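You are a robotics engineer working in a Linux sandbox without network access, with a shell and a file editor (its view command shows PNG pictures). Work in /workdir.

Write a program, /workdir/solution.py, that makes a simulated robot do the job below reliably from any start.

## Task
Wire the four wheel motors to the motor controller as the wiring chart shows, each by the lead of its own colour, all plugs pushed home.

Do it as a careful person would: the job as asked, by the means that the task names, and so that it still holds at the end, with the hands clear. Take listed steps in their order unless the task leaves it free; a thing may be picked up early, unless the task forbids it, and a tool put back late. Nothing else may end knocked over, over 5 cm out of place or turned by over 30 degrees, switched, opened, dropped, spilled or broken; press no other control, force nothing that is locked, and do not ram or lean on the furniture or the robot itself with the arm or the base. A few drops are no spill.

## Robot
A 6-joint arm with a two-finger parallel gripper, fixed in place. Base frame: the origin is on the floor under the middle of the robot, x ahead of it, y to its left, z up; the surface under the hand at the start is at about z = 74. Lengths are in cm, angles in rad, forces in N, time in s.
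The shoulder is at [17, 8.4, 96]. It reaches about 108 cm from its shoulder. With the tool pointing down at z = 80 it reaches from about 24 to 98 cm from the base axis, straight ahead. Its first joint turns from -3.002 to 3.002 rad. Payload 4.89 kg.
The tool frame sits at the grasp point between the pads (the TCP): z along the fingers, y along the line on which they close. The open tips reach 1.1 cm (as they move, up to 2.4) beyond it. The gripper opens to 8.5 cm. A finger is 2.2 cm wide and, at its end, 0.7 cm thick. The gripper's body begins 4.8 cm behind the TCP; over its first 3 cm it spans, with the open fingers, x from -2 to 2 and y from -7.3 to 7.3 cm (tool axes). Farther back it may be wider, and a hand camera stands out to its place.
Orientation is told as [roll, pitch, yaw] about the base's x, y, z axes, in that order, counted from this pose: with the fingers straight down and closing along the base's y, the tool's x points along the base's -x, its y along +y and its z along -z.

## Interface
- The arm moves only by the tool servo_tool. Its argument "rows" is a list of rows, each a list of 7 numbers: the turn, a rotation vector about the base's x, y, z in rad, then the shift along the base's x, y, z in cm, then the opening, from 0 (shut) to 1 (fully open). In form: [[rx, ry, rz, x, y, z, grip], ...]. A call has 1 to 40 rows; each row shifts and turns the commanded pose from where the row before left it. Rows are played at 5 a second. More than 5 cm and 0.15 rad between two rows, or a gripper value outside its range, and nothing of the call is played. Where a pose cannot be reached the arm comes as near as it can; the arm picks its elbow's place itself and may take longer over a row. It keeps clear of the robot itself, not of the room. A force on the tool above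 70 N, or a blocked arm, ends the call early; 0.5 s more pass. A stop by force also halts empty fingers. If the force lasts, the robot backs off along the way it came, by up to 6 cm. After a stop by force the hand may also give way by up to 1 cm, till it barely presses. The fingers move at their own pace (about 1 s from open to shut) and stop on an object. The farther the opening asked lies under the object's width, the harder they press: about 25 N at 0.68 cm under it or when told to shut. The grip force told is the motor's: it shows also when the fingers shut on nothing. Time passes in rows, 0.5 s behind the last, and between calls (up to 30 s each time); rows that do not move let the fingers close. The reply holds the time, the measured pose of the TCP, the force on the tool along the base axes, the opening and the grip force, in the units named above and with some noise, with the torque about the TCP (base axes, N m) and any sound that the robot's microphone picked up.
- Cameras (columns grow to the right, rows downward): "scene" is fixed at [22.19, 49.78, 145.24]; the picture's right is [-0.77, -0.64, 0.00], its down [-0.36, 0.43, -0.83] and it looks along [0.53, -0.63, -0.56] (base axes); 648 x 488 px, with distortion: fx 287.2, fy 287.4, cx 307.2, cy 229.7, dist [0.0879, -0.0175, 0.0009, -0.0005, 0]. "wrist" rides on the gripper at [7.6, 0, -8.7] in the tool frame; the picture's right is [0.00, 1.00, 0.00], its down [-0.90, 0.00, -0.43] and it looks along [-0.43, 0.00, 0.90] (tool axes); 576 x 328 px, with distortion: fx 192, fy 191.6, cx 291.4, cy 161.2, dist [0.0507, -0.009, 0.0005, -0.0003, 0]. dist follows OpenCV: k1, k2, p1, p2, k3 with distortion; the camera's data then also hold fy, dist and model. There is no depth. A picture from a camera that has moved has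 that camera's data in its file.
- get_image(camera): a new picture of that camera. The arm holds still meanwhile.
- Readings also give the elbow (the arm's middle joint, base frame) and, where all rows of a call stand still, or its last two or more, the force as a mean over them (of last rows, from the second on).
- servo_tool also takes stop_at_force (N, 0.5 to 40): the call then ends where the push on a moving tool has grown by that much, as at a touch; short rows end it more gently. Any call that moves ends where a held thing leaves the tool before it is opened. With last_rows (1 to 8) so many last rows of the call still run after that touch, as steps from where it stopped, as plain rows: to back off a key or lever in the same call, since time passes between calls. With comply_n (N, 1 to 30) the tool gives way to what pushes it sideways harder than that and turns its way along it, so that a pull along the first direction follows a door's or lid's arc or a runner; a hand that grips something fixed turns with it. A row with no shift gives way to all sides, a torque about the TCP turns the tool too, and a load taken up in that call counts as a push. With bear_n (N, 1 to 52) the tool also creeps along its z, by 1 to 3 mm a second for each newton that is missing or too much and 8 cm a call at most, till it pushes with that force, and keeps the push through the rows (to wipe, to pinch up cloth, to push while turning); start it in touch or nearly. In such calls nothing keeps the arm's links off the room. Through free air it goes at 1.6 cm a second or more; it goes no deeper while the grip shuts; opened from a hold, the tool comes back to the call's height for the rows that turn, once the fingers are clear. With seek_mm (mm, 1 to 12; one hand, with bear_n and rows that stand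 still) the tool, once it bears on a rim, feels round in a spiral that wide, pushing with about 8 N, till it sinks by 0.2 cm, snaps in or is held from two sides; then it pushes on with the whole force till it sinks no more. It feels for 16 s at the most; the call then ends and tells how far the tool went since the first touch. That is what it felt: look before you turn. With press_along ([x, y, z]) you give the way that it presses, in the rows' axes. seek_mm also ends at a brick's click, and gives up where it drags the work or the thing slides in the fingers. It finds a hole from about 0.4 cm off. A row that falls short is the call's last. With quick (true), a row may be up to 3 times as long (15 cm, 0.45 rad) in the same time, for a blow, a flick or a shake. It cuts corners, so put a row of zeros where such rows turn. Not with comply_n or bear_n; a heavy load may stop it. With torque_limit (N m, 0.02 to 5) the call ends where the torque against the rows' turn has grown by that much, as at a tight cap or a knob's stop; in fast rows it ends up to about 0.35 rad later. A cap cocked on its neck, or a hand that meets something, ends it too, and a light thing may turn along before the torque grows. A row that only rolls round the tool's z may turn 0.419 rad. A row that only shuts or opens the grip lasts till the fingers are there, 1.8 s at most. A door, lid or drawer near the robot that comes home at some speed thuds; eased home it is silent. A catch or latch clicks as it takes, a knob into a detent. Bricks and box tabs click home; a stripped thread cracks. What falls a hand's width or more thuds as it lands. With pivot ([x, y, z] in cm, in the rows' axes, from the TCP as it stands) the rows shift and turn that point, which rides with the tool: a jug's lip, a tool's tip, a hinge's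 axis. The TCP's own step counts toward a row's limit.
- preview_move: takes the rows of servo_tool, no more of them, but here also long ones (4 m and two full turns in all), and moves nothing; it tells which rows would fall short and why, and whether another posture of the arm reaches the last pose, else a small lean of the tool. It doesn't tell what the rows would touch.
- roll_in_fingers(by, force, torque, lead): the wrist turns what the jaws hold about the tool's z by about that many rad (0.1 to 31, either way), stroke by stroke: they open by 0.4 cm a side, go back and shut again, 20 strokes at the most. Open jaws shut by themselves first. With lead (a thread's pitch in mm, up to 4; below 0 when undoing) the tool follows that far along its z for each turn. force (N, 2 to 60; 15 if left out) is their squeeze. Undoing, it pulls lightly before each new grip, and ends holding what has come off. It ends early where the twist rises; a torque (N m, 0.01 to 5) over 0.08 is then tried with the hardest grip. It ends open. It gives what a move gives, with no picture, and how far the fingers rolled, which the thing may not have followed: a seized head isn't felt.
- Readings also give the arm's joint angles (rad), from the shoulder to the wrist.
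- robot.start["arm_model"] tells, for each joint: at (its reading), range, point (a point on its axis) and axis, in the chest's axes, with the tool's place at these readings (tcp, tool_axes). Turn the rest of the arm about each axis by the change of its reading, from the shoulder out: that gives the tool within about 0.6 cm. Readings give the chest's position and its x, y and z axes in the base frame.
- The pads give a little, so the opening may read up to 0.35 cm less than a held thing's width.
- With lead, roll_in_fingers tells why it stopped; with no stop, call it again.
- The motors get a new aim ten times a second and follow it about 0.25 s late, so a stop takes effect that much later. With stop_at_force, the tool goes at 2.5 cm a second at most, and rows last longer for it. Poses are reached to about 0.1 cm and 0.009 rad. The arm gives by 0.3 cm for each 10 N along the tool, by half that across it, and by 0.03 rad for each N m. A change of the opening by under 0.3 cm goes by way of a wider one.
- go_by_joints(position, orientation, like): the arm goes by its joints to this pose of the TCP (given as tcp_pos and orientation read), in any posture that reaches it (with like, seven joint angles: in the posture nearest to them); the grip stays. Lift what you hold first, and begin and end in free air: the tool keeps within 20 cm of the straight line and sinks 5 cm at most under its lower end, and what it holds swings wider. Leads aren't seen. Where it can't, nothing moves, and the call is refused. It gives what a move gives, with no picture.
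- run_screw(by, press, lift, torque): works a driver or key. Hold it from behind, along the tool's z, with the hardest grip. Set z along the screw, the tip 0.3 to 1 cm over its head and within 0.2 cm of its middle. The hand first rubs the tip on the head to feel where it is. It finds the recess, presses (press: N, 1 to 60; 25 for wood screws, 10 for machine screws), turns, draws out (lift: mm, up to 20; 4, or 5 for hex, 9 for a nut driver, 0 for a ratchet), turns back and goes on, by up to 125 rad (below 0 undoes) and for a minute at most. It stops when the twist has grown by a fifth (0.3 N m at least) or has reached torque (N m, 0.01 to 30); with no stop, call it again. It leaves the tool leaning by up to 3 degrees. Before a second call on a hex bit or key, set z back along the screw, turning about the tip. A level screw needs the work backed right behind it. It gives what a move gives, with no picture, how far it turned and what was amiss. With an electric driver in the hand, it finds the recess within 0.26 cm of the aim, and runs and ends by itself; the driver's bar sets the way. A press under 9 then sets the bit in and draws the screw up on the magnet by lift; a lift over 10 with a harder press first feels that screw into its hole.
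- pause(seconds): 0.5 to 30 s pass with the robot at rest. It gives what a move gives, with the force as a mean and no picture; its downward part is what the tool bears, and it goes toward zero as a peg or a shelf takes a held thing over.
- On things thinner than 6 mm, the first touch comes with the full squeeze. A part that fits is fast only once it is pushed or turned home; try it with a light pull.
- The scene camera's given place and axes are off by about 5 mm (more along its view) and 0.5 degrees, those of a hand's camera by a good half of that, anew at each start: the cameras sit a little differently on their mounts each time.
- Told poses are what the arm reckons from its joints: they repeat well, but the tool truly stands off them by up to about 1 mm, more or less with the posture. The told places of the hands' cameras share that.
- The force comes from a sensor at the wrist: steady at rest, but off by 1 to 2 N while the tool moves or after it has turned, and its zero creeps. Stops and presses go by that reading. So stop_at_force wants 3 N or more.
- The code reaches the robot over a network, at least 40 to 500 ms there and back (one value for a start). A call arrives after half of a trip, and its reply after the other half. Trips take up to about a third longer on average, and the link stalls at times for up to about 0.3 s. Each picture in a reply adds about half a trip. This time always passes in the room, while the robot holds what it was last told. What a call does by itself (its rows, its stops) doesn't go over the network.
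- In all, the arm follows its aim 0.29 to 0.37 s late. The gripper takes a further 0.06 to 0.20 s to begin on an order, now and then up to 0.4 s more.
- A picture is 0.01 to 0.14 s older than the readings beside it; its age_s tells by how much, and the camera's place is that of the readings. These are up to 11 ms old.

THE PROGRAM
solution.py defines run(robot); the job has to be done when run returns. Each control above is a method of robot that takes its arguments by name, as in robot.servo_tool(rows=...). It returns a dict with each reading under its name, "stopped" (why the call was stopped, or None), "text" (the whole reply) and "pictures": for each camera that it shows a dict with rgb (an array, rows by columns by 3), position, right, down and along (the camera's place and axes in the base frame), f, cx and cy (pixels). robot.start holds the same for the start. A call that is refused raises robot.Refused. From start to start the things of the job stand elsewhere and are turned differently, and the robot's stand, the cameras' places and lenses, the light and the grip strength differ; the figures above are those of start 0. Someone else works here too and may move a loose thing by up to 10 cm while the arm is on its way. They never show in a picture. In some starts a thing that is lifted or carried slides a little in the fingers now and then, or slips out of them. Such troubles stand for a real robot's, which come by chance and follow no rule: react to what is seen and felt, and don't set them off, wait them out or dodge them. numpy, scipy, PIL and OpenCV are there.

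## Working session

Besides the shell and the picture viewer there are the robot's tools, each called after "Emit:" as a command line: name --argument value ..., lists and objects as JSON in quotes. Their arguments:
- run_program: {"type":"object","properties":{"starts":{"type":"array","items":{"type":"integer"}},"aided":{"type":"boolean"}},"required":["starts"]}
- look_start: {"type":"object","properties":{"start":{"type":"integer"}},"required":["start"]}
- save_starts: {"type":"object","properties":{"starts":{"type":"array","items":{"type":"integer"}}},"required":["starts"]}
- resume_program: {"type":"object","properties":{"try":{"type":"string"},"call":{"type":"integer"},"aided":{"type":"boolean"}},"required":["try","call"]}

Start 0 reads:
time: 0.0
tcp_pos: [41.76, -24.96, 103.95]
orientation: [0.0, 0.002, 0.002]
contact_force: [0.0, 0.0, 0.0]
wrist_torque: [0.0, 0.0, 0.0]
opening: 8.53
finger_force: 0.2
joint angles: [-0.92, -0.15, 0.0, 1.976, 1.822, 1.573, -0.923]
elbow: [2.7, 5.51, 137.99]
chest position: [0.0, 0.01, 95.99]
chest axes: [[1.0, 0.0, 0.0], [0.0, 1.0, 0.0], [0.0, 0.0, 1.0]]
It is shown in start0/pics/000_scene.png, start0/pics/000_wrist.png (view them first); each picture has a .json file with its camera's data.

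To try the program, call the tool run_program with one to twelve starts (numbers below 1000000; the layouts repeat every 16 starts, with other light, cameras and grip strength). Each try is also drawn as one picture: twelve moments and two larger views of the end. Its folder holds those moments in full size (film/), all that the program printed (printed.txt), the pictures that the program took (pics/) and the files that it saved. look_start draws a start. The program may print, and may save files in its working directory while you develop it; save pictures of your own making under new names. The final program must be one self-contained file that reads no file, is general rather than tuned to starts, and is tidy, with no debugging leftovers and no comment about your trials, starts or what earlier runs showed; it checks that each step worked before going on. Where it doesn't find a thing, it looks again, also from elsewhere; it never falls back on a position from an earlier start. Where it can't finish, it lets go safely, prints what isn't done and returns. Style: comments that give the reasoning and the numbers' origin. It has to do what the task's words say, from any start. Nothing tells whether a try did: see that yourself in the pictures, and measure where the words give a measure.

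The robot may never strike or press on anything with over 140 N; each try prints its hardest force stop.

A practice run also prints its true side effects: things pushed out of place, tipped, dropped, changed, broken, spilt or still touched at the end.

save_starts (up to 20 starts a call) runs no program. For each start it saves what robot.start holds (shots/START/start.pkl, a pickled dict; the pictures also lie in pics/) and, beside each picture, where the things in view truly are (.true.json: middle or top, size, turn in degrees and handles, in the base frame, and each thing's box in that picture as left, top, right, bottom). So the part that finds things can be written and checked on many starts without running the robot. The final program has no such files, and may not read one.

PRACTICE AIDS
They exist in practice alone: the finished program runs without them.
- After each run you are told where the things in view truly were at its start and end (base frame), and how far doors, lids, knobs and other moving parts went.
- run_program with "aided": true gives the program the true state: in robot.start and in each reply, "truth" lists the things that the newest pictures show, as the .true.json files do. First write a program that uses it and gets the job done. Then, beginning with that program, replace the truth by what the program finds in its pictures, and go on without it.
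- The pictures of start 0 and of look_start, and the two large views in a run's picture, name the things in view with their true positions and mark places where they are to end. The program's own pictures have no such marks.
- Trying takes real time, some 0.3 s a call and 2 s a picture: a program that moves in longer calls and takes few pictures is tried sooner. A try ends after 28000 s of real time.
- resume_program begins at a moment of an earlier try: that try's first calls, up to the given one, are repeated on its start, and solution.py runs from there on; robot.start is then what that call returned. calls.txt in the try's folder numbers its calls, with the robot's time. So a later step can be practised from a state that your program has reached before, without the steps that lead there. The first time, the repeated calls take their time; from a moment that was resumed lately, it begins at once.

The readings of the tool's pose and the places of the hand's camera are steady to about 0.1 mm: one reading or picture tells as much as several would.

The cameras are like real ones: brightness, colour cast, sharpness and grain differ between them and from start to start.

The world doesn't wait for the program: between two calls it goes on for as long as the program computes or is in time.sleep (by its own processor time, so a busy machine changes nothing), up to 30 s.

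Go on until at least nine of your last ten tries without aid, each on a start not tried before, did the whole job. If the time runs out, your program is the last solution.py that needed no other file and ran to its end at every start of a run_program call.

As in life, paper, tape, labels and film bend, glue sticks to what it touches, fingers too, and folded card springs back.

```bash
cd /workdir && ls -laR . | head -50 && cat start0/pics/*.json; nproc; free -g; python3 -V; pip list 2>/dev/null
```

```text
.:
total 16
drwxr-xr-x  4 agent agent 4096 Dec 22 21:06 .
drwxr-xr-x 22 root  root  4096 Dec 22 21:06 ..
drwxr-xr-x  2 agent agent 4096 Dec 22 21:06 pics
drwxr-xr-x  3 agent agent 4096 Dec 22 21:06 start0

./pics:
total 8
drwxr-xr-x 2 agent agent 4096 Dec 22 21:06 .
drwxr-xr-x 4 agent agent 4096 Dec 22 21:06 ..

./start0:
total 12
drwxr-xr-x 3 agent agent 4096 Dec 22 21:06 .
drwxr-xr-x 4 agent agent 4096 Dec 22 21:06 ..
drwxr-xr-x 2 agent agent 4096 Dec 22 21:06 pics

./start0/pics:
total 712
drwxr-xr-x 2 agent agent   4096 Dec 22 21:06 .
drwxr-xr-x 3 agent agent   4096 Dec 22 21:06 ..
-rw-r--r-- 1 agent agent    274 Jan  1  1970 000_scene.json
-rw-r--r-- 1 agent agent 415698 Jan  1  1970 000_scene.png
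-rw-r--r-- 1 agent agent    272 Jan  1  1970 000_wrist.json
-rw-r--r-- 1 agent agent 292832 Jan  1  1970 000_wrist.png
{"position": [22.19, 49.78, 145.24], "right": [-0.7663, -0.6424, 0.0], "down": [-0.3598, 0.4292, -0.8285], "along": [0.5322, -0.6349, -0.56], "f": 287.2, "cx": 307.2, "cy": 229.7, "fy": 287.4, "dist": [0.0879, -0.0175, 0.0009, -0.0005, 0], "model": "radial", "age_s": 0.043}{"position": [34.1, -24.97, 112.61], "right": [-0.0016, 1.0, -0.0005], "down": [0.9039, 0.0016, 0.4276], "along": [0.4276, 0.0002, -0.9039], "f": 192.0, "cx": 291.4, "cy": 161.2, "fy": 191.6, "dist": [0.0507, -0.009, 0.0005, -0.0003, 0], "model": "radial", "age_s": 0.035}2
               total        used        free      shared  buff/cache   available
Mem:               3           0           3           0           0           3
Swap:              0           0           0
Python 3.13.15
```

View /workdir/start0/pics/000_scene.png

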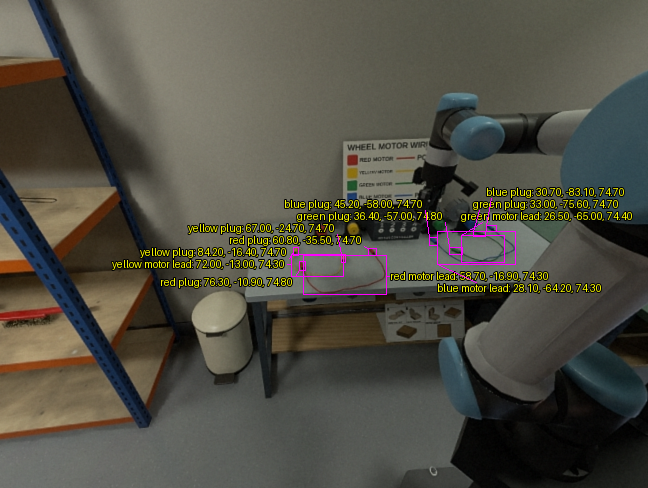

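View /workdir/start0/pics/000_wrist.png

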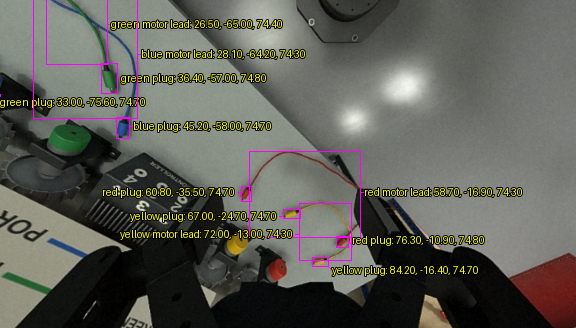

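Emit:
save_starts --starts '[0,1,2,3,4,5,6,7,8,9,10,11,12,13,14,15]'

```text
shots/0: start.pkl, pics/000_scene.true.json, pics/000_wrist.true.json
shots/1: start.pkl, pics/000_scene.true.json, pics/000_wrist.true.json
shots/2: start.pkl, pics/000_scene.true.json, pics/000_wrist.true.json
shots/3: start.pkl, pics/000_scene.true.json, pics/000_wrist.true.json
shots/4: start.pkl, pics/000_scene.true.json, pics/000_wrist.true.json
shots/5: start.pkl, pics/000_scene.true.json, pics/000_wrist.true.json
shots/6: start.pkl, pics/000_scene.true.json, pics/000_wrist.true.json
shots/7: start.pkl, pics/000_scene.true.json, pics/000_wrist.true.json
shots/8: start.pkl, pics/000_scene.true.json, pics/000_wrist.true.json
shots/9: start.pkl, pics/000_scene.true.json, pics/000_wrist.true.json
shots/10: start.pkl, pics/000_scene.true.json, pics/000_wrist.true.json
shots/11: start.pkl, pics/000_scene.true.json, pics/000_wrist.true.json
shots/12: start.pkl, pics/000_scene.true.json, pics/000_wrist.true.json
shots/13: start.pkl, pics/000_scene.true.json, pics/000_wrist.true.json
shots/14: start.pkl, pics/000_scene.true.json, pics/000_wrist.true.json
shots/15: start.pkl, pics/000_scene.true.json, pics/000_wrist.true.json
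```

```bash
cd /workdir && ls -R shots | head -30; cat shots/0/pics/*.true.json; python3 -c "
import pickle
d=pickle.load(open('shots/0/start.pkl','rb'))
for k,v in d.items():
    if k!='pictures': print(k,v)
    else:
        for c,p in v.items(): print(c,{a:(b if a!='rgb' else b.shape) for a,b in p.items()})
"; python3 -c "
import cv2,scipy,numpy,PIL;print(cv2.__version__,scipy.__version__,numpy.__version__,PIL.__version__)"; python3 -c "import matplotlib"; python3 -c "import torch"; which gcc g++ cc
```

```text
shots:
0
1
10
11
12
13
14
15
2
3
4
5
6
7
8
9

shots/0:
pics
start.pkl

shots/0/pics:
000_scene.json
000_scene.png
000_scene.true.json
000_wrist.json
000_wrist.png
000_wrist.true.json

{"time_s": 0.0, "things": [{"name": "red motor lead", "centre": [58.7, -16.9, 74.3], "corners": [[63.6, -5.4, 74.2], [50.4, -25.9, 74.2], [59.0, -34.3, 74.7], [74.4, -9.7, 74.8]], "top_z": 74.8, "box": [303, 255, 386, 294]}, {"name": "red plug", "centre": [76.3, -10.9, 74.8], "size": [1.5, 1.5, 4.8], "yaw": -122.0, "tilt": 90, "foot_top_z": [74.0, 75.5], "box": [299, 261, 305, 270]}, {"name": "red plug", "centre": [60.8, -35.5, 74.7], "size": [1.5, 1.5, 4.8], "yaw": -122.0, "tilt": 90, "foot_top_z": [74.0, 75.5], "box": [368, 248, 376, 255]}, {"name": "yellow motor lead", "centre": [72.0, -13.0, 74.3], "corners": [[64.4, -16.3, 74.2], [66.1, -22.7, 74.7], [83.2, -14.5, 74.7], [78.4, -8.8, 74.2]], "top_z": 74.7, "box": [291, 254, 343, 276]}, {"name": "yellow plug", "centre": [84.2, -16.4, 74.7], "size": [1.5, 1.5, 4.8], "yaw": -154.0, "tilt": 90, "foot_top_z": [74.0, 75.5], "box": [293, 247, 298, 255]}, {"name": "yellow plug", "centre": [67.0, -24.7, 74.7], "size": [1.5, 1.5, 4.8], "yaw": -154.0, "tilt": 90, "foot_top_z": [74.0, 75.5], "box": [341, 254, 345, 262]}, {"name": "green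 motor lead", "centre": [26.5, -65.0, 74.4], "corners": [[26.9, -57.5, 74.6], [23.8, -71.9, 74.2], [30.9, -75.3, 74.7], [34.3, -56.7, 74.8]], "top_z": 74.8, "box": [461, 235, 504, 262]}, {"name": "green plug", "centre": [33.0, -75.6, 74.7], "size": [1.5, 1.5, 4.8], "yaw": -98.0, "tilt": 90, "foot_top_z": [74.0, 75.5], "box": [473, 231, 485, 236]}, {"name": "green plug", "centre": [36.4, -57.0, 74.8], "size": [1.5, 1.5, 4.8], "yaw": -98.0, "tilt": 89, "foot_top_z": [73.9, 75.6], "box": [449, 247, 462, 254]}, {"name": "blue motor lead", "centre": [28.1, -64.2, 74.3], "corners": [[32.1, -52.4, 74.2], [20.2, -73.9, 74.2], [28.9, -81.8, 74.7], [43.4, -56.9, 74.7]], "top_z": 74.7, "box": [437, 231, 515, 264]}, {"name": "blue plug", "centre": [30.7, -83.1, 74.7], "size": [1.5, 1.5, 4.8], "yaw": -127.0, "tilt": 90, "foot_top_z": [73.9, 75.6], "box": [486, 225, 496, 231]}, {"name": "blue plug", "centre": [45.2, -58.0, 74.7], "size": [1.5, 1.5, 4.8], "yaw": -120.0, "tilt": 90, "foot_top_z": [74.0, 75.5], "box": [429, 237, 437, 245]}]}{"time_s": 0.0, "things": [{"name": "red motor lead", "centre": [58.7, -16.9, 74.3], "corners": [[63.6, -5.4, 74.2], [50.4, -25.9, 74.2], [59.0, -34.3, 74.7], [74.4, -9.7, 74.8]], "top_z": 74.8, "box": [249, 151, 360, 237]}, {"name": "red plug", "centre": [76.3, -10.9, 74.8], "size": [1.5, 1.5, 4.8], "yaw": -122.0, "tilt": 90, "foot_top_z": [74.0, 75.5], "box": [336, 236, 348, 247]}, {"name": "red plug", "centre": [60.8, -35.5, 74.7], "size": [1.5, 1.5, 4.8], "yaw": -122.0, "tilt": 90, "foot_top_z": [74.0, 75.5], "box": [241, 186, 251, 201]}, {"name": "yellow motor lead", "centre": [72.0, -13.0, 74.3], "corners": [[64.4, -16.3, 74.2], [66.1, -22.7, 74.7], [83.2, -14.5, 74.7], [78.4, -8.8, 74.2]], "top_z": 74.7, "box": [299, 203, 351, 260]}, {"name": "yellow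 plug", "centre": [84.2, -16.4, 74.7], "size": [1.5, 1.5, 4.8], "yaw": -154.0, "tilt": 90, "foot_top_z": [74.0, 75.5], "box": [312, 257, 328, 266]}, {"name": "yellow plug", "centre": [67.0, -24.7, 74.7], "size": [1.5, 1.5, 4.8], "yaw": -154.0, "tilt": 90, "foot_top_z": [74.0, 75.5], "box": [283, 209, 300, 218]}, {"name": "green motor lead", "centre": [26.5, -65.0, 74.4], "corners": [[26.9, -57.5, 74.6], [23.8, -71.9, 74.2], [30.9, -75.3, 74.7], [34.3, -56.7, 74.8]], "top_z": 74.8, "box": [46, -13, 107, 64]}, {"name": "green plug", "centre": [33.0, -75.6, 74.7], "size": [1.5, 1.5, 4.8], "yaw": -98.0, "tilt": 90, "foot_top_z": [74.0, 75.5], "box": [-18, 45, -5, 70]}, {"name": "green plug", "centre": [36.4, -57.0, 74.8], "size": [1.5, 1.5, 4.8], "yaw": -98.0, "tilt": 89, "foot_top_z": [73.9, 75.6], "box": [101, 63, 117, 93]}, {"name": "blue motor lead", "centre": [28.1, -64.2, 74.3], "corners": [[32.1, -52.4, 74.2], [20.2, -73.9, 74.2], [28.9, -81.8, 74.7], [43.4, -56.9, 74.7]], "top_z": 74.7, "box": [33, -13, 137, 118]}, {"name": "blue plug", "centre": [30.7, -83.1, 74.7], "size": [1.5, 1.5, 4.8], "yaw": -127.0, "tilt": 90, "foot_top_z": [73.9, 75.6]}, {"name": "blue plug", "centre": [45.2, -58.0, 74.7], "size": [1.5, 1.5, 4.8], "yaw": -120.0, "tilt": 90, "foot_top_z": [74.0, 75.5], "box": [116, 117, 129, 138]}]}stopped None
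text time: 0.0
tcp_pos: [41.76, -24.96, 103.95]
orientation: [0.0, 0.002, 0.002]
contact_force: [0.0, 0.0, 0.0]
wrist_torque: [0.0, 0.0, 0.0]
opening: 8.53
finger_force: 0.2
joint angles: [-0.92, -0.15, 0.0, 1.976, 1.822, 1.573, -0.923]
elbow: [2.7, 5.51, 137.99]
chest position: [0.0, 0.01, 95.99]
chest axes: [[1.0, 0.0, 0.0], [0.0, 1.0, 0.0], [0.0, 0.0, 1.0]]
time 0.0
tcp_pos [41.76, -24.96, 103.95]
orientation [0.0, 0.002, 0.002]
contact_force [0.0, 0.0, 0.0]
wrist_torque [0.0, 0.0, 0.0]
opening 8.53
finger_force 0.2
joint angles [-0.92, -0.15, 0.0, 1.976, 1.822, 1.573, -0.923]
elbow [2.7, 5.51, 137.99]
chest position [0.0, 0.01, 95.99]
chest axes [[1.0, 0.0, 0.0], [0.0, 1.0, 0.0], [0.0, 0.0, 1.0]]
scene {'position': array([ 22.19,  49.78, 145.24]), 'right': array([-0.7663, -0.6424,  0.    ]), 'down': array([-0.3598,  0.4292, -0.8285]), 'along': array([ 0.5322, -0.6349, -0.56  ]), 'f': 287.2, 'cx': 307.2, 'cy': 229.7, 'fy': 287.4, 'dist': array([ 0.0879, -0.0175,  0.0009, -0.0005,  0.    ]), 'model': 'radial', 'age_s': 0.043, 'rgb': (488, 648, 3)}
wrist {'position': array([ 34.1 , -24.97, 112.61]), 'right': array([-1.6e-03,  1.0e+00, -5.0e-04]), 'down': array([0.9039, 0.0016, 0.4276]), 'along': array([ 4.276e-01,  2.000e-04, -9.039e-01]), 'f': 192.0, 'cx': 291.4, 'cy': 161.2, 'fy': 191.6, 'dist': array([ 0.0507, -0.009 ,  0.0005, -0.0003,  0.    ]), 'model': 'radial', 'age_s': 0.035, 'rgb': (328, 576, 3)}
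arm_model {'at': [-0.92066, -0.1508, 0.0, 1.97519, 1.823, 1.57289, -0.92258], 'range': [[-2.96706, 2.96706], [-1.65806, 1.95477], [0.0, 0.0], [0.03491, 2.86234], [-1.15192, 4.76475], [-2.96706, 2.96706], [-3.05433, 3.05433]], 'point': [[6.0, 0.0, 0.0], [16.98, 8.35, 0.0], [16.98, 8.35, 0.0], [2.69, 5.5, 42.02], [25.66, -24.7, 32.18], [35.77, -17.01, 32.18], [41.8, -24.97, 22.17]], 'axis': [[0.0, 0.0, 1.0], [0.796, 0.6053, 0.0], [0.0, 0.0, 0.0], [0.796, 0.6053, 0.0], [-0.796, -0.6053, 0.0], [-0.6053, 0.796, 0.0015], [-0.0026, -0.0001, -1.0]], 'slides': [False, False, False, False, False, False, False], 'tcp': [41.76, -24.97, 7.96], 'tool_axes': [[-1.0, -0.002, 0.0026], [-0.002, 1.0, -0.0001], [-0.0026, -0.0001, -1.0]]}
4.12.0 1.16.1 2.3.5 12.3.0Traceback (most recent call last):
  File "<string>", line 1, in <module>
    import matplotlib
ModuleNotFoundError: No module named 'matplotlib'
Traceback (most recent call last):
  File "<string>", line 1, in <module>
    import torch
ModuleNotFoundError: No module named 'torch'
which: no gcc in (/usr/local/sbin:/usr/local/bin:/usr/sbin:/usr/bin:/sbin:/bin)
which: no g++ in (/usr/local/sbin:/usr/local/bin:/usr/sbin:/usr/bin:/sbin:/bin)
which: no cc in (/usr/local/sbin:/usr/local/bin:/usr/sbin:/usr/bin:/sbin:/bin)
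```

```bash
cd /workdir && mkdir -p v && python3 -c "
import cv2,numpy as np
for g in range(2):
    ims=[cv2.resize(cv2.imread(f'shots/{i}/pics/000_scene.png')[90:340,230:600],None,fx=2,fy=2,interpolation=cv2.INTER_CUBIC) for i in range(g*8,g*8+8)]
    cv2.imwrite(f'v/sc{g}.png',np.vstack([np.hstack(ims[i:i+2]) for i in range(0,8,2)]))
ims=[cv2.imread(f'shots/{i}/pics/000_wrist.png') for i in range(15)]
cv2.imwrite('v/wr.png',np.vstack([np.hstack(ims[i:i+3]) for i in range(0,15,3)]))
ims=[cv2.resize(cv2.imread(f'shots/{i}/pics/000_scene.png'),None,fx=.75,fy=.75,interpolation=cv2.INTER_AREA) for i in range(16)]
cv2.imwrite('v/sc.png',np.vstack([np.hstack(ims[i:i+4]) for i in range(0,16,4)]))
"
```

```text
(no output)
```

View /workdir/v/sc.png

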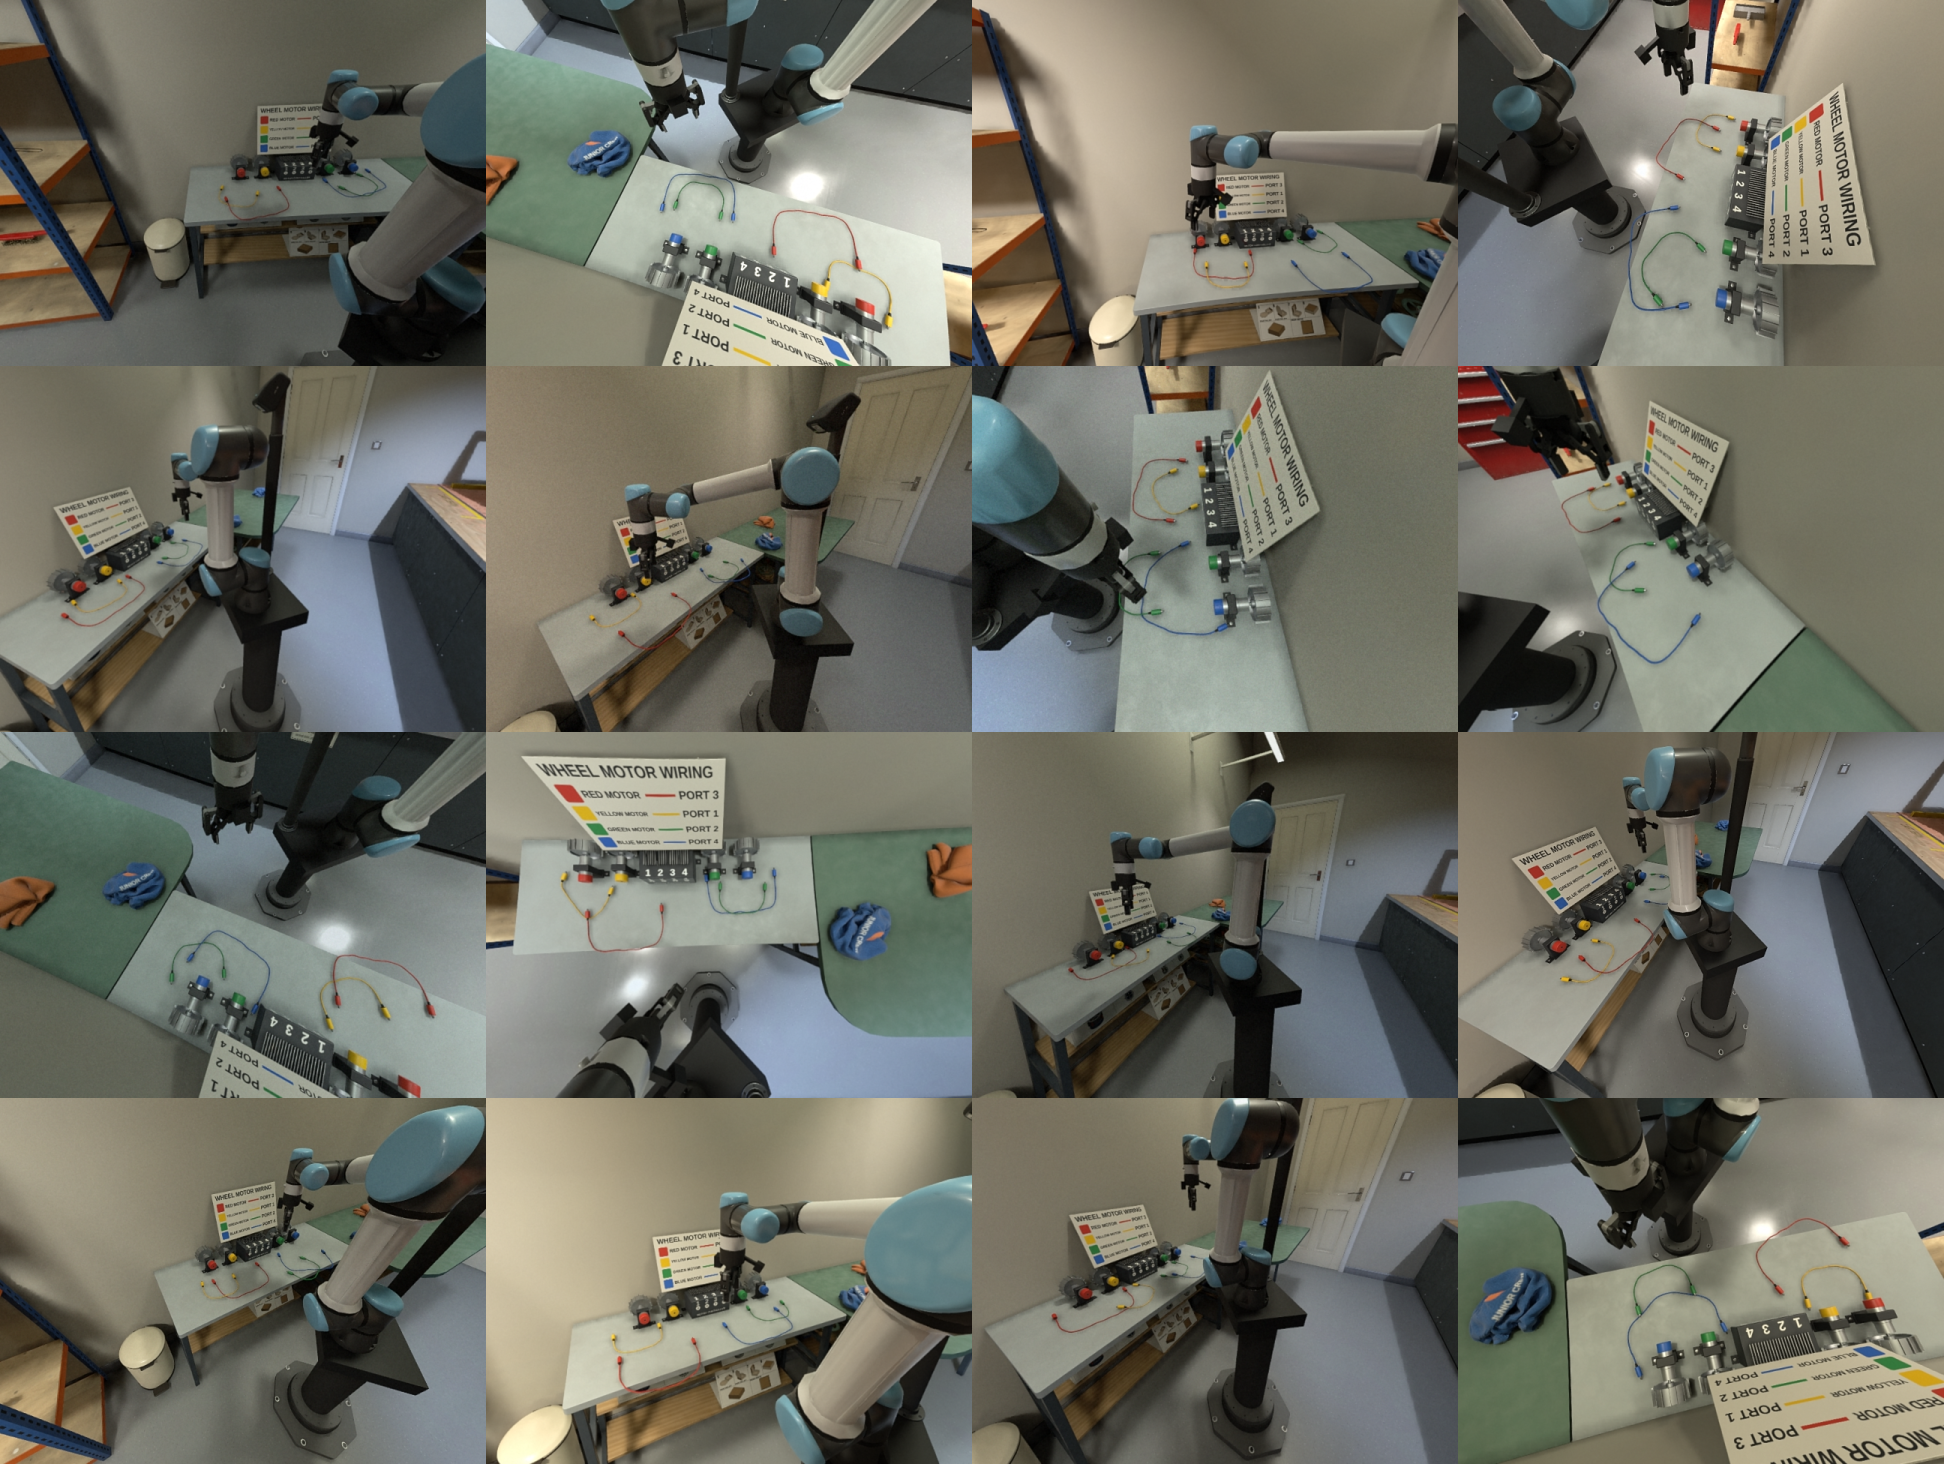

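View /workdir/v/wr.png

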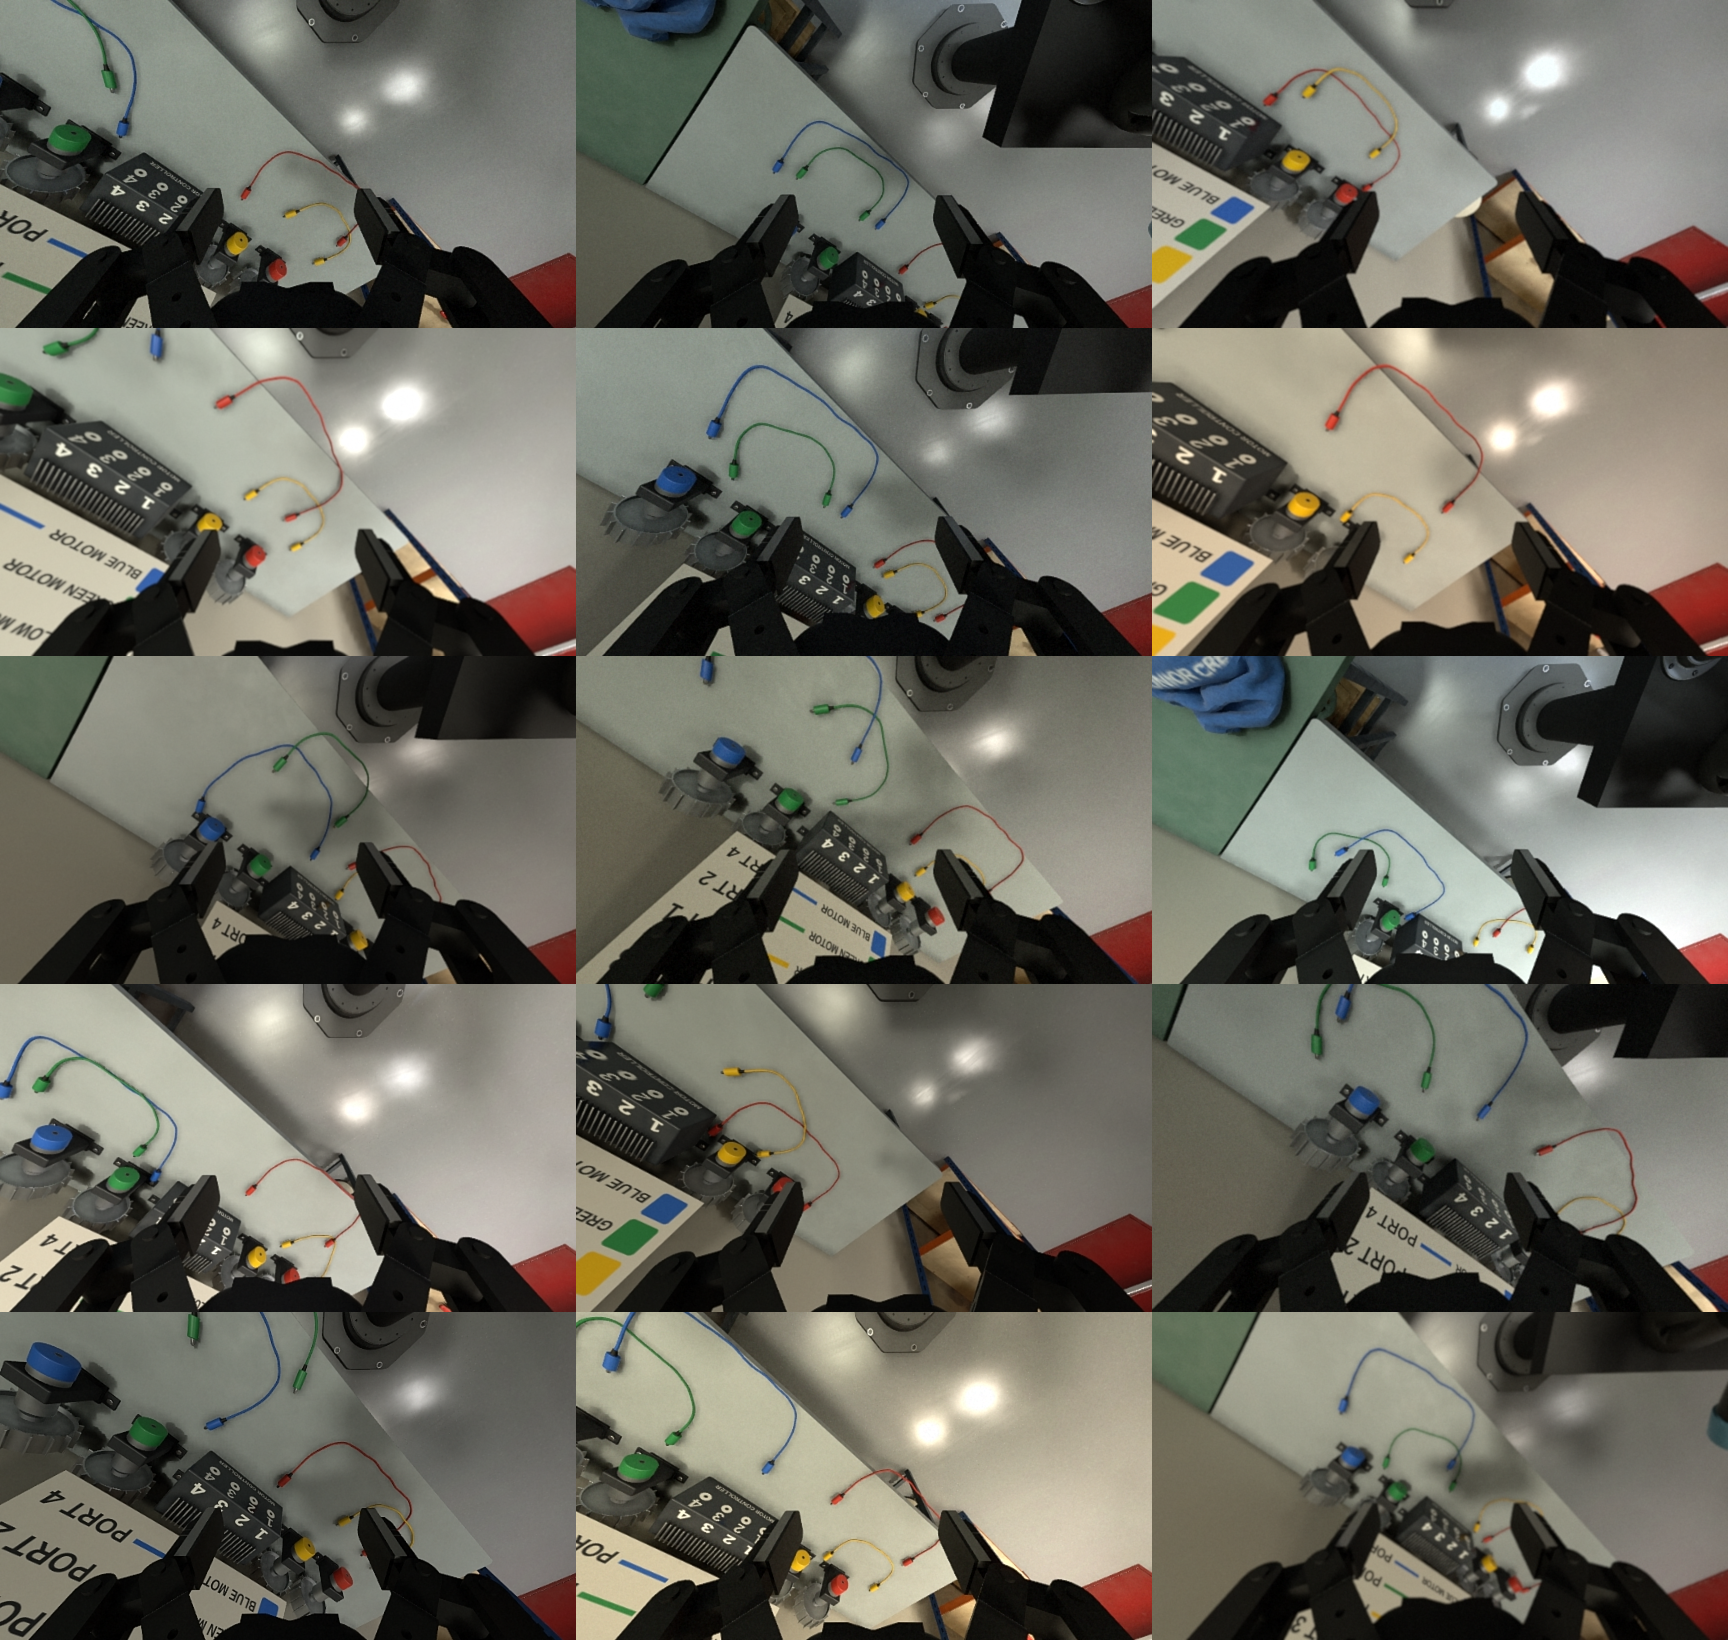

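```bash
cd /workdir && python3 -c "
import pickle,json,numpy as np
np.set_printoptions(precision=3,suppress=True,linewidth=200)
for i in range(16):
    d=pickle.load(open(f'shots/{i}/start.pkl','rb'))
    w=d['pictures']['wrist'];s=d['pictures']['scene']
    print(i,d['tcp_pos'],d['orientation'],d['joint angles'],'cam',w['position']-np.array(d['tcp_pos']),w['along'],w['f'],w['rgb'].shape,'sc',s['position'],s['f'], 'chest',d['chest position'])
    T={}
    for c in ['scene','wrist']:
        for t in json.load(open(f'shots/{i}/pics/000_{c}.true.json'))['things']:
            T[(t['name'],tuple(t['centre']))]=t
    print('    ',' '.join(f\"{t['name'][0]}{t['centre']}{t.get('yaw')}/{t.get('tilt')}\" for t in T.values() if 'lead' not in t['name']))
"
```

```text
0 [41.76, -24.96, 103.95] [0.0, 0.002, 0.002] [-0.92, -0.15, 0.0, 1.976, 1.822, 1.573, -0.923] cam [-7.66 -0.01  8.66] [ 0.428  0.    -0.904] 192.0 (328, 576, 3) sc [ 22.19  49.78 145.24] 287.2 chest [0.0, 0.01, 95.99]
     r[76.3, -10.9, 74.8]-122.0/90 r[60.8, -35.5, 74.7]-122.0/90 y[84.2, -16.4, 74.7]-154.0/90 y[67.0, -24.7, 74.7]-154.0/90 g[33.0, -75.6, 74.7]-98.0/90 g[36.4, -57.0, 74.8]-98.0/89 b[30.7, -83.1, 74.7]-127.0/90 b[45.2, -58.0, 74.7]-120.0/90
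1 [10.97, -46.11, 105.04] [0.002, -0.002, 0.0] [-1.758, -0.087, 0.0, 1.892, 1.803, 1.569, -1.758] cam [-7.67 -0.06  8.62] [ 0.432  0.001 -0.902] 192.0 (328, 576, 3) sc [ 39.91 -49.95 145.1 ] 221.6 chest [-0.01, -0.0, 95.99]
     r[73.7, -11.5, 74.7]-125.0/90 r[57.2, -35.3, 74.7]-125.0/90 y[89.7, -14.7, 74.7]-146.0/90 y[73.9, -25.4, 74.7]-146.0/90 g[24.5, -61.1, 74.7]-131.0/90 g[37.0, -46.8, 74.7]-131.0/90 b[22.8, -66.2, 74.7]-126.0/90 b[39.8, -42.7, 74.7]-126.0/90
2 [55.56, 7.07, 112.08] [-0.002, 0.0, 0.0] [-0.127, -0.021, 0.0, 1.648, 1.627, 1.573, -0.127] cam [-7.58  0.05  8.64] [ 0.431 -0.001 -0.902] 192.0 (328, 576, 3) sc [ 22.2   49.73 145.34] 254.4 chest [-0.02, -0.01, 96.01]
     r[78.6, -14.5, 74.7]-144.0/90 r[55.0, -31.5, 74.7]-144.0/90 y[67.9, -10.7, 74.8]-141.0/88 y[53.1, -22.6, 74.8]-142.0/88 g[30.3, -75.0, 74.7]-111.0/90 g[37.0, -57.2, 74.7]-111.0/90 b[17.5, -60.6, 74.7]-129.0/90 b[35.6, -38.1, 74.7]-129.0/90
3 [46.97, -19.73, 106.38] [-0.002, 0.0, 0.0] [-0.747, -0.119, 0.0, 1.885, 1.768, 1.573, -0.747] cam [-7.62 -0.03  8.64] [ 0.43  -0.001 -0.903] 192.0 (328, 576, 3) sc [ 22.09 -64.85 145.14] 275.9 chest [-0.0, 0.0, 96.01]
     r[65.9, -19.6, 74.7]-154.0/90 r[39.9, -32.0, 74.7]-154.0/90 y[75.2, -18.1, 74.7]-146.0/90 y[59.5, -28.8, 74.7]-146.0/90 g[14.2, -63.0, 74.7]-164.0/90 g[32.5, -57.9, 74.7]-164.0/90 b[19.8, -68.1, 74.7]-114.0/90 b[31.7, -41.7, 74.7]-114.0/90
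4 [23.63, -46.03, 102.73] [0.002, 0.002, 0.002] [-1.48, 0.0, 0.0, 1.871, 1.869, 1.571, -1.48] cam [-7.63  0.01  8.61] [ 0.43  -0.    -0.903] 192.0 (328, 576, 3) sc [ 39.89  64.71 145.28] 300.0 chest [-0.0, -0.01, 95.98]
     r[77.4, -24.2, 74.7]-140.0/90 r[55.3, -43.0, 74.7]-140.0/90 y[75.7, -31.2, 74.7]-151.0/90 y[59.1, -40.4, 74.7]-151.0/90 g[29.5, -72.8, 74.7]-111.0/90 g[36.2, -55.0, 74.7]-111.0/90 b[21.6, -73.8, 74.7]-128.0/90 b[39.3, -50.9, 74.7]-128.0/90
5 [59.71, -2.98, 104.2] [0.0, 0.0, 0.0] [-0.307, 0.098, 0.0, 1.728, 1.827, 1.571, -0.307] cam [-7.62 -0.03  8.62] [ 0.431 -0.001 -0.902] 192.0 (328, 576, 3) sc [ 39.98  64.68 145.29] 273.5 chest [-0.01, -0.01, 96.0]
     r[74.8, -2.1, 74.7]-130.0/90 r[56.3, -23.9, 74.7]-130.0/90 y[90.5, -12.2, 74.7]-134.0/90 y[77.2, -25.8, 74.7]-134.0/90 g[26.2, -54.1, 74.7]-117.0/90 g[36.7, -38.6, 74.7]-120.0/90 b[42.1, -45.8, 74.7]-159.0/90
6 [21.47, -45.35, 105.2] [0.0, 0.0, 0.002] [-1.525, -0.051, 0.0, 1.854, 1.801, 1.571, -1.527] cam [-7.61 -0.01  8.66] [ 0.429  0.    -0.903] 192.0 (328, 576, 3) sc [ 22.12 -64.9  145.12] 299.9 chest [0.01, 0.01, 95.99]
     r[70.8, -13.3, 74.7]-147.0/90 r[46.5, -29.0, 74.7]-147.0/90 y[64.1, -14.3, 74.7]-114.0/90 y[56.5, -31.7, 74.7]-114.0/90 g[20.9, -47.6, 74.8]-133.0/89 g[33.9, -33.8, 74.7]-133.0/90 b[30.0, -65.2, 74.7]-116.0/90 b[42.9, -39.3, 74.7]-116.0/90
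7 [36.12, -36.63, 108.68] [-0.002, 0.002, 0.0] [-1.169, -0.079, 0.0, 1.789, 1.712, 1.573, -1.168] cam [-7.65  0.    8.66] [ 0.43  -0.    -0.903] 192.0 (328, 576, 3) sc [  5.22 -64.96 129.18] 231.9 chest [0.0, -0.01, 95.99]
     r[73.9, -1.8, 74.7]-130.0/90 r[55.0, -23.9, 74.7]-130.0/90 y[78.9, -7.7, 74.7]-134.0/90 y[65.8, -21.5, 74.7]-134.0/90 g[25.9, -45.1, 74.7]-172.0/90 g[44.7, -42.4, 74.7]-172.0/90 b[20.4, -64.2, 74.7]-118.0/90 b[34.1, -38.7, 74.8]-118.0/89
8 [8.73, -51.98, 107.11] [0.0, 0.0, 0.0] [-1.778, 0.042, 0.0, 1.712, 1.754, 1.571, -1.778] cam [-7.6  -0.04  8.61] [ 0.431 -0.001 -0.902] 192.0 (328, 576, 3) sc [ 39.89 -64.96 145.11] 231.8 chest [-0.01, 0.01, 96.01]
     r[74.8, -8.7, 74.7]-116.0/90 r[62.5, -34.7, 74.8]-116.0/89 y[70.5, -22.4, 74.7]-101.0/90 y[67.0, -41.1, 74.7]-101.0/90 g[34.3, -86.2, 74.7]-109.0/90 g[40.4, -68.2, 74.7]-109.0/90 b[30.4, -77.9, 74.8]-148.0/88 b[54.7, -62.3, 74.7]-147.0/90
9 [36.48, -28.25, 105.5] [0.0, 0.0, 0.0] [-1.075, -0.215, 0.0, 1.986, 1.772, 1.571, -1.077] cam [-7.59  0.    8.63] [ 0.431 -0.002 -0.902] 192.0 (328, 576, 3) sc [ 40.02 -50.03 145.09] 222.0 chest [0.0, 0.01, 96.0]
     r[79.8, -16.8, 74.7]-132.0/90 r[60.4, -38.3, 74.7]-132.0/90 y[97.5, -21.2, 74.7]-154.0/90 y[80.3, -29.5, 74.7]-154.0/90 g[34.9, -74.9, 74.7]-140.0/90 g[49.0, -62.0, 74.7]-140.0/90 b[36.0, -82.1, 74.7]-133.0/90 b[55.6, -60.5, 74.7]-127.0/90
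10 [52.34, -15.32, 108.73] [0.0, 0.0, 0.0] [-0.597, -0.044, 0.0, 1.756, 1.71, 1.571, -0.597] cam [-7.62  0.03  8.62] [ 0.429  0.002 -0.903] 192.0 (328, 576, 3) sc [ 39.91  64.63 129.34] 246.2 chest [-0.0, -0.0, 96.0]
     r[84.1, -32.9, 74.7]-141.0/90 r[60.8, -50.2, 74.7]-143.0/90 y[67.1, -40.8, 74.7]-175.0/90 y[48.3, -42.6, 74.7]-176.0/90 g[35.3, -51.3, 74.7]-144.0/90 b[41.4, -62.9, 74.7]-130.0/90
11 [22.45, -52.1, 103.43] [0.0, 0.002, 0.0] [-1.511, 0.124, 0.0, 1.719, 1.841, 1.573, -1.513] cam [-7.66 -0.03  8.63] [ 0.429  0.002 -0.903] 192.0 (328, 576, 3) sc [ 39.89  49.74 145.22] 261.3 chest [-0.0, -0.01, 95.99]
     r[59.7, -15.9, 74.7]-150.0/90 r[34.3, -29.7, 74.7]-151.0/90 y[64.9, -8.1, 74.7]-124.0/90 y[54.1, -23.8, 74.7]-125.0/90 g[14.2, -73.1, 74.7]-107.0/90 g[19.7, -54.9, 74.7]-107.0/90 b[9.1, -67.5, 74.8]-124.0/88 b[25.6, -43.6, 74.7]-125.0/90
12 [35.45, -36.52, 102.45] [0.0, 0.0, 0.0] [-1.182, -0.058, 0.0, 1.932, 1.876, 1.571, -1.182] cam [-7.68 -0.01  8.63] [ 0.431  0.    -0.902] 192.0 (328, 576, 3) sc [ 40.07  49.75 145.21] 248.7 chest [0.01, -0.0, 96.01]
     r[66.7, -17.1, 74.7]-134.0/90 r[46.5, -38.0, 74.7]-134.0/90 y[71.9, -13.8, 74.7]-150.0/90 y[57.3, -24.1, 74.7]-144.0/90 g[20.5, -51.2, 74.7]-108.0/90 g[27.3, -35.1, 74.7]-114.0/90 b[8.0, -61.1, 74.7]-154.0/90 b[34.7, -50.7, 74.7]-158.0/90
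13 [42.25, -16.65, 105.84] [-0.002, 0.0, -0.002] [-0.771, -0.262, 0.0, 2.012, 1.752, 1.571, -0.771] cam [-7.66  0.06  8.62] [ 0.43  -0.003 -0.903] 192.0 (328, 576, 3) sc [ 22.12  49.7  145.3 ] 335.5 chest [-0.02, -0.01, 96.0]
     r[81.7, -5.4, 74.7]-139.0/90 r[60.2, -24.2, 74.7]-139.0/90 y[92.9, -14.9, 74.7]-136.0/90 y[79.2, -28.1, 74.7]-136.0/90 g[30.2, -67.6, 74.7]-143.0/90 g[45.3, -56.1, 74.7]-143.0/90 b[32.0, -60.2, 74.8]-134.0/88 b[51.8, -38.9, 74.7]-133.0/90
14 [25.19, -40.4, 112.83] [0.002, 0.0, 0.0] [-1.431, -0.154, 0.0, 1.747, 1.593, 1.571, -1.433] cam [-7.67 -0.03  8.66] [ 0.43   0.001 -0.903] 192.0 (328, 576, 3) sc [ 39.94  64.69 129.28] 258.2 chest [0.01, -0.0, 96.01]
     r[87.3, -10.4, 74.7]-147.0/90 r[63.1, -26.4, 74.7]-147.0/90 y[62.2, -11.6, 74.7]-102.0/90 y[58.2, -30.2, 74.7]-102.0/90 g[36.4, -55.6, 74.7]-112.0/90 g[43.6, -38.0, 74.7]-112.0/90 b[22.4, -63.5, 74.7]-120.0/90 b[37.1, -38.5, 74.8]-121.0/89
15 [21.65, -37.77, 107.48] [0.0, 0.0, -0.002] [-1.511, -0.241, 0.0, 1.955, 1.714, 1.571, -1.511] cam [-7.7   0.    8.64] [ 0.43   0.001 -0.903] 192.0 (328, 576, 3) sc [ 39.95 -49.92 145.11] 280.5 chest [0.01, 0.0, 96.0]
     r[68.2, 4.2, 74.7]-111.0/90 r[57.9, -22.8, 74.7]-111.0/90 y[81.9, -9.7, 74.7]-140.0/90 y[67.3, -21.9, 74.7]-140.0/90 g[22.8, -53.7, 74.7]-126.0/90 g[34.0, -38.4, 74.7]-126.0/90 b[33.6, -67.9, 74.7]-121.0/90 b[48.7, -43.1, 74.7]-121.0/90
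```

```bash
cd /workdir && cat > lib0.py <<'EOF'
import numpy as np, cv2, pickle
from scipy.spatial.transform import Rotation as Rot
R0=np.diag([-1.,1,-1])
def rot_of(o): return Rot.from_euler('xyz',o).as_matrix()@R0
def pose(yaw,pitch=0.):
    # pitch>0: fingers point forward (along heading)
    return Rot.from_euler('z',yaw).as_matrix()@Rot.from_euler('y',-pitch).as_matrix()@R0
class Arm:
    def __init__(s,robot):
        s.r=robot; s.last=robot.start; s.sync(); s.g=min(1,s.last['opening']/8.5); s.n=0
    def sync(s):
        s.p=np.array(s.last['tcp_pos'],float); s.R=rot_of(s.last['orientation'])
    def go(s,p=None,R=None,g=None,step=4.,turn=.12,hold=0,**kw):
        p=s.p if p is None else np.array(p,float); R=s.R if R is None else R
        if g is not None: s.g=g
        rv=Rot.from_matrix(R@s.R.T).as_rotvec(); d=p-s.p
        n=int(max(1,np.ceil(np.linalg.norm(d)/step),np.ceil(np.linalg.norm(rv)/turn)))
        rows=[[*map(float,rv/n),*map(float,d/n),float(s.g)]]*n+[[0,0,0,0,0,0,float(s.g)]]*hold
        for i in range(0,len(rows),40):
            s.last=s.r.servo_tool(rows=rows[i:i+40],**kw)
            if s.last['stopped']:
                print('STOP',s.last['stopped']); s.sync(); return s.last
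        s.p=p;s.R=R
        return s.last
    def look(s,name,cam='wrist'):
        r=s.r.get_image(camera=cam)
        pickle.dump(r,open(f'L{s.n:03d}_{name}.pkl','wb')); s.n+=1
        return r
EOF
cat lib0.py > solution.py; cat >> solution.py <<'EOF'
def run(robot):
    a=Arm(robot)
    print(robot.start.get('truth'))
    h=np.radians(-38); f=np.array([np.cos(h),np.sin(h),0]); l=np.array([-f[1],f[0],0]); z=np.array([0,0,1.])
    r=a.go(f*48+l*0+z*106,pose(h)); print(r['text'],r.keys(),r['pictures'].keys())
    r=a.look('top'); print(r['text'],r.keys())
    a.go(g=0,hold=5); a.look('topshut')
    a.go(f*50+l*-5+z*100,pose(h,.6),g=1); a.look('chart')
    a.go(f*55+l*-5+z*100,pose(h,1.0),g=1); a.look('chart')
    for y in (25,10,-5,-20,-35):
        r=a.go(f*64+l*y+z*86,pose(h,.6)); print(r['text']); a.look('row')
    a.look('sc','scene')
EOF
```

```text
(no output)
```

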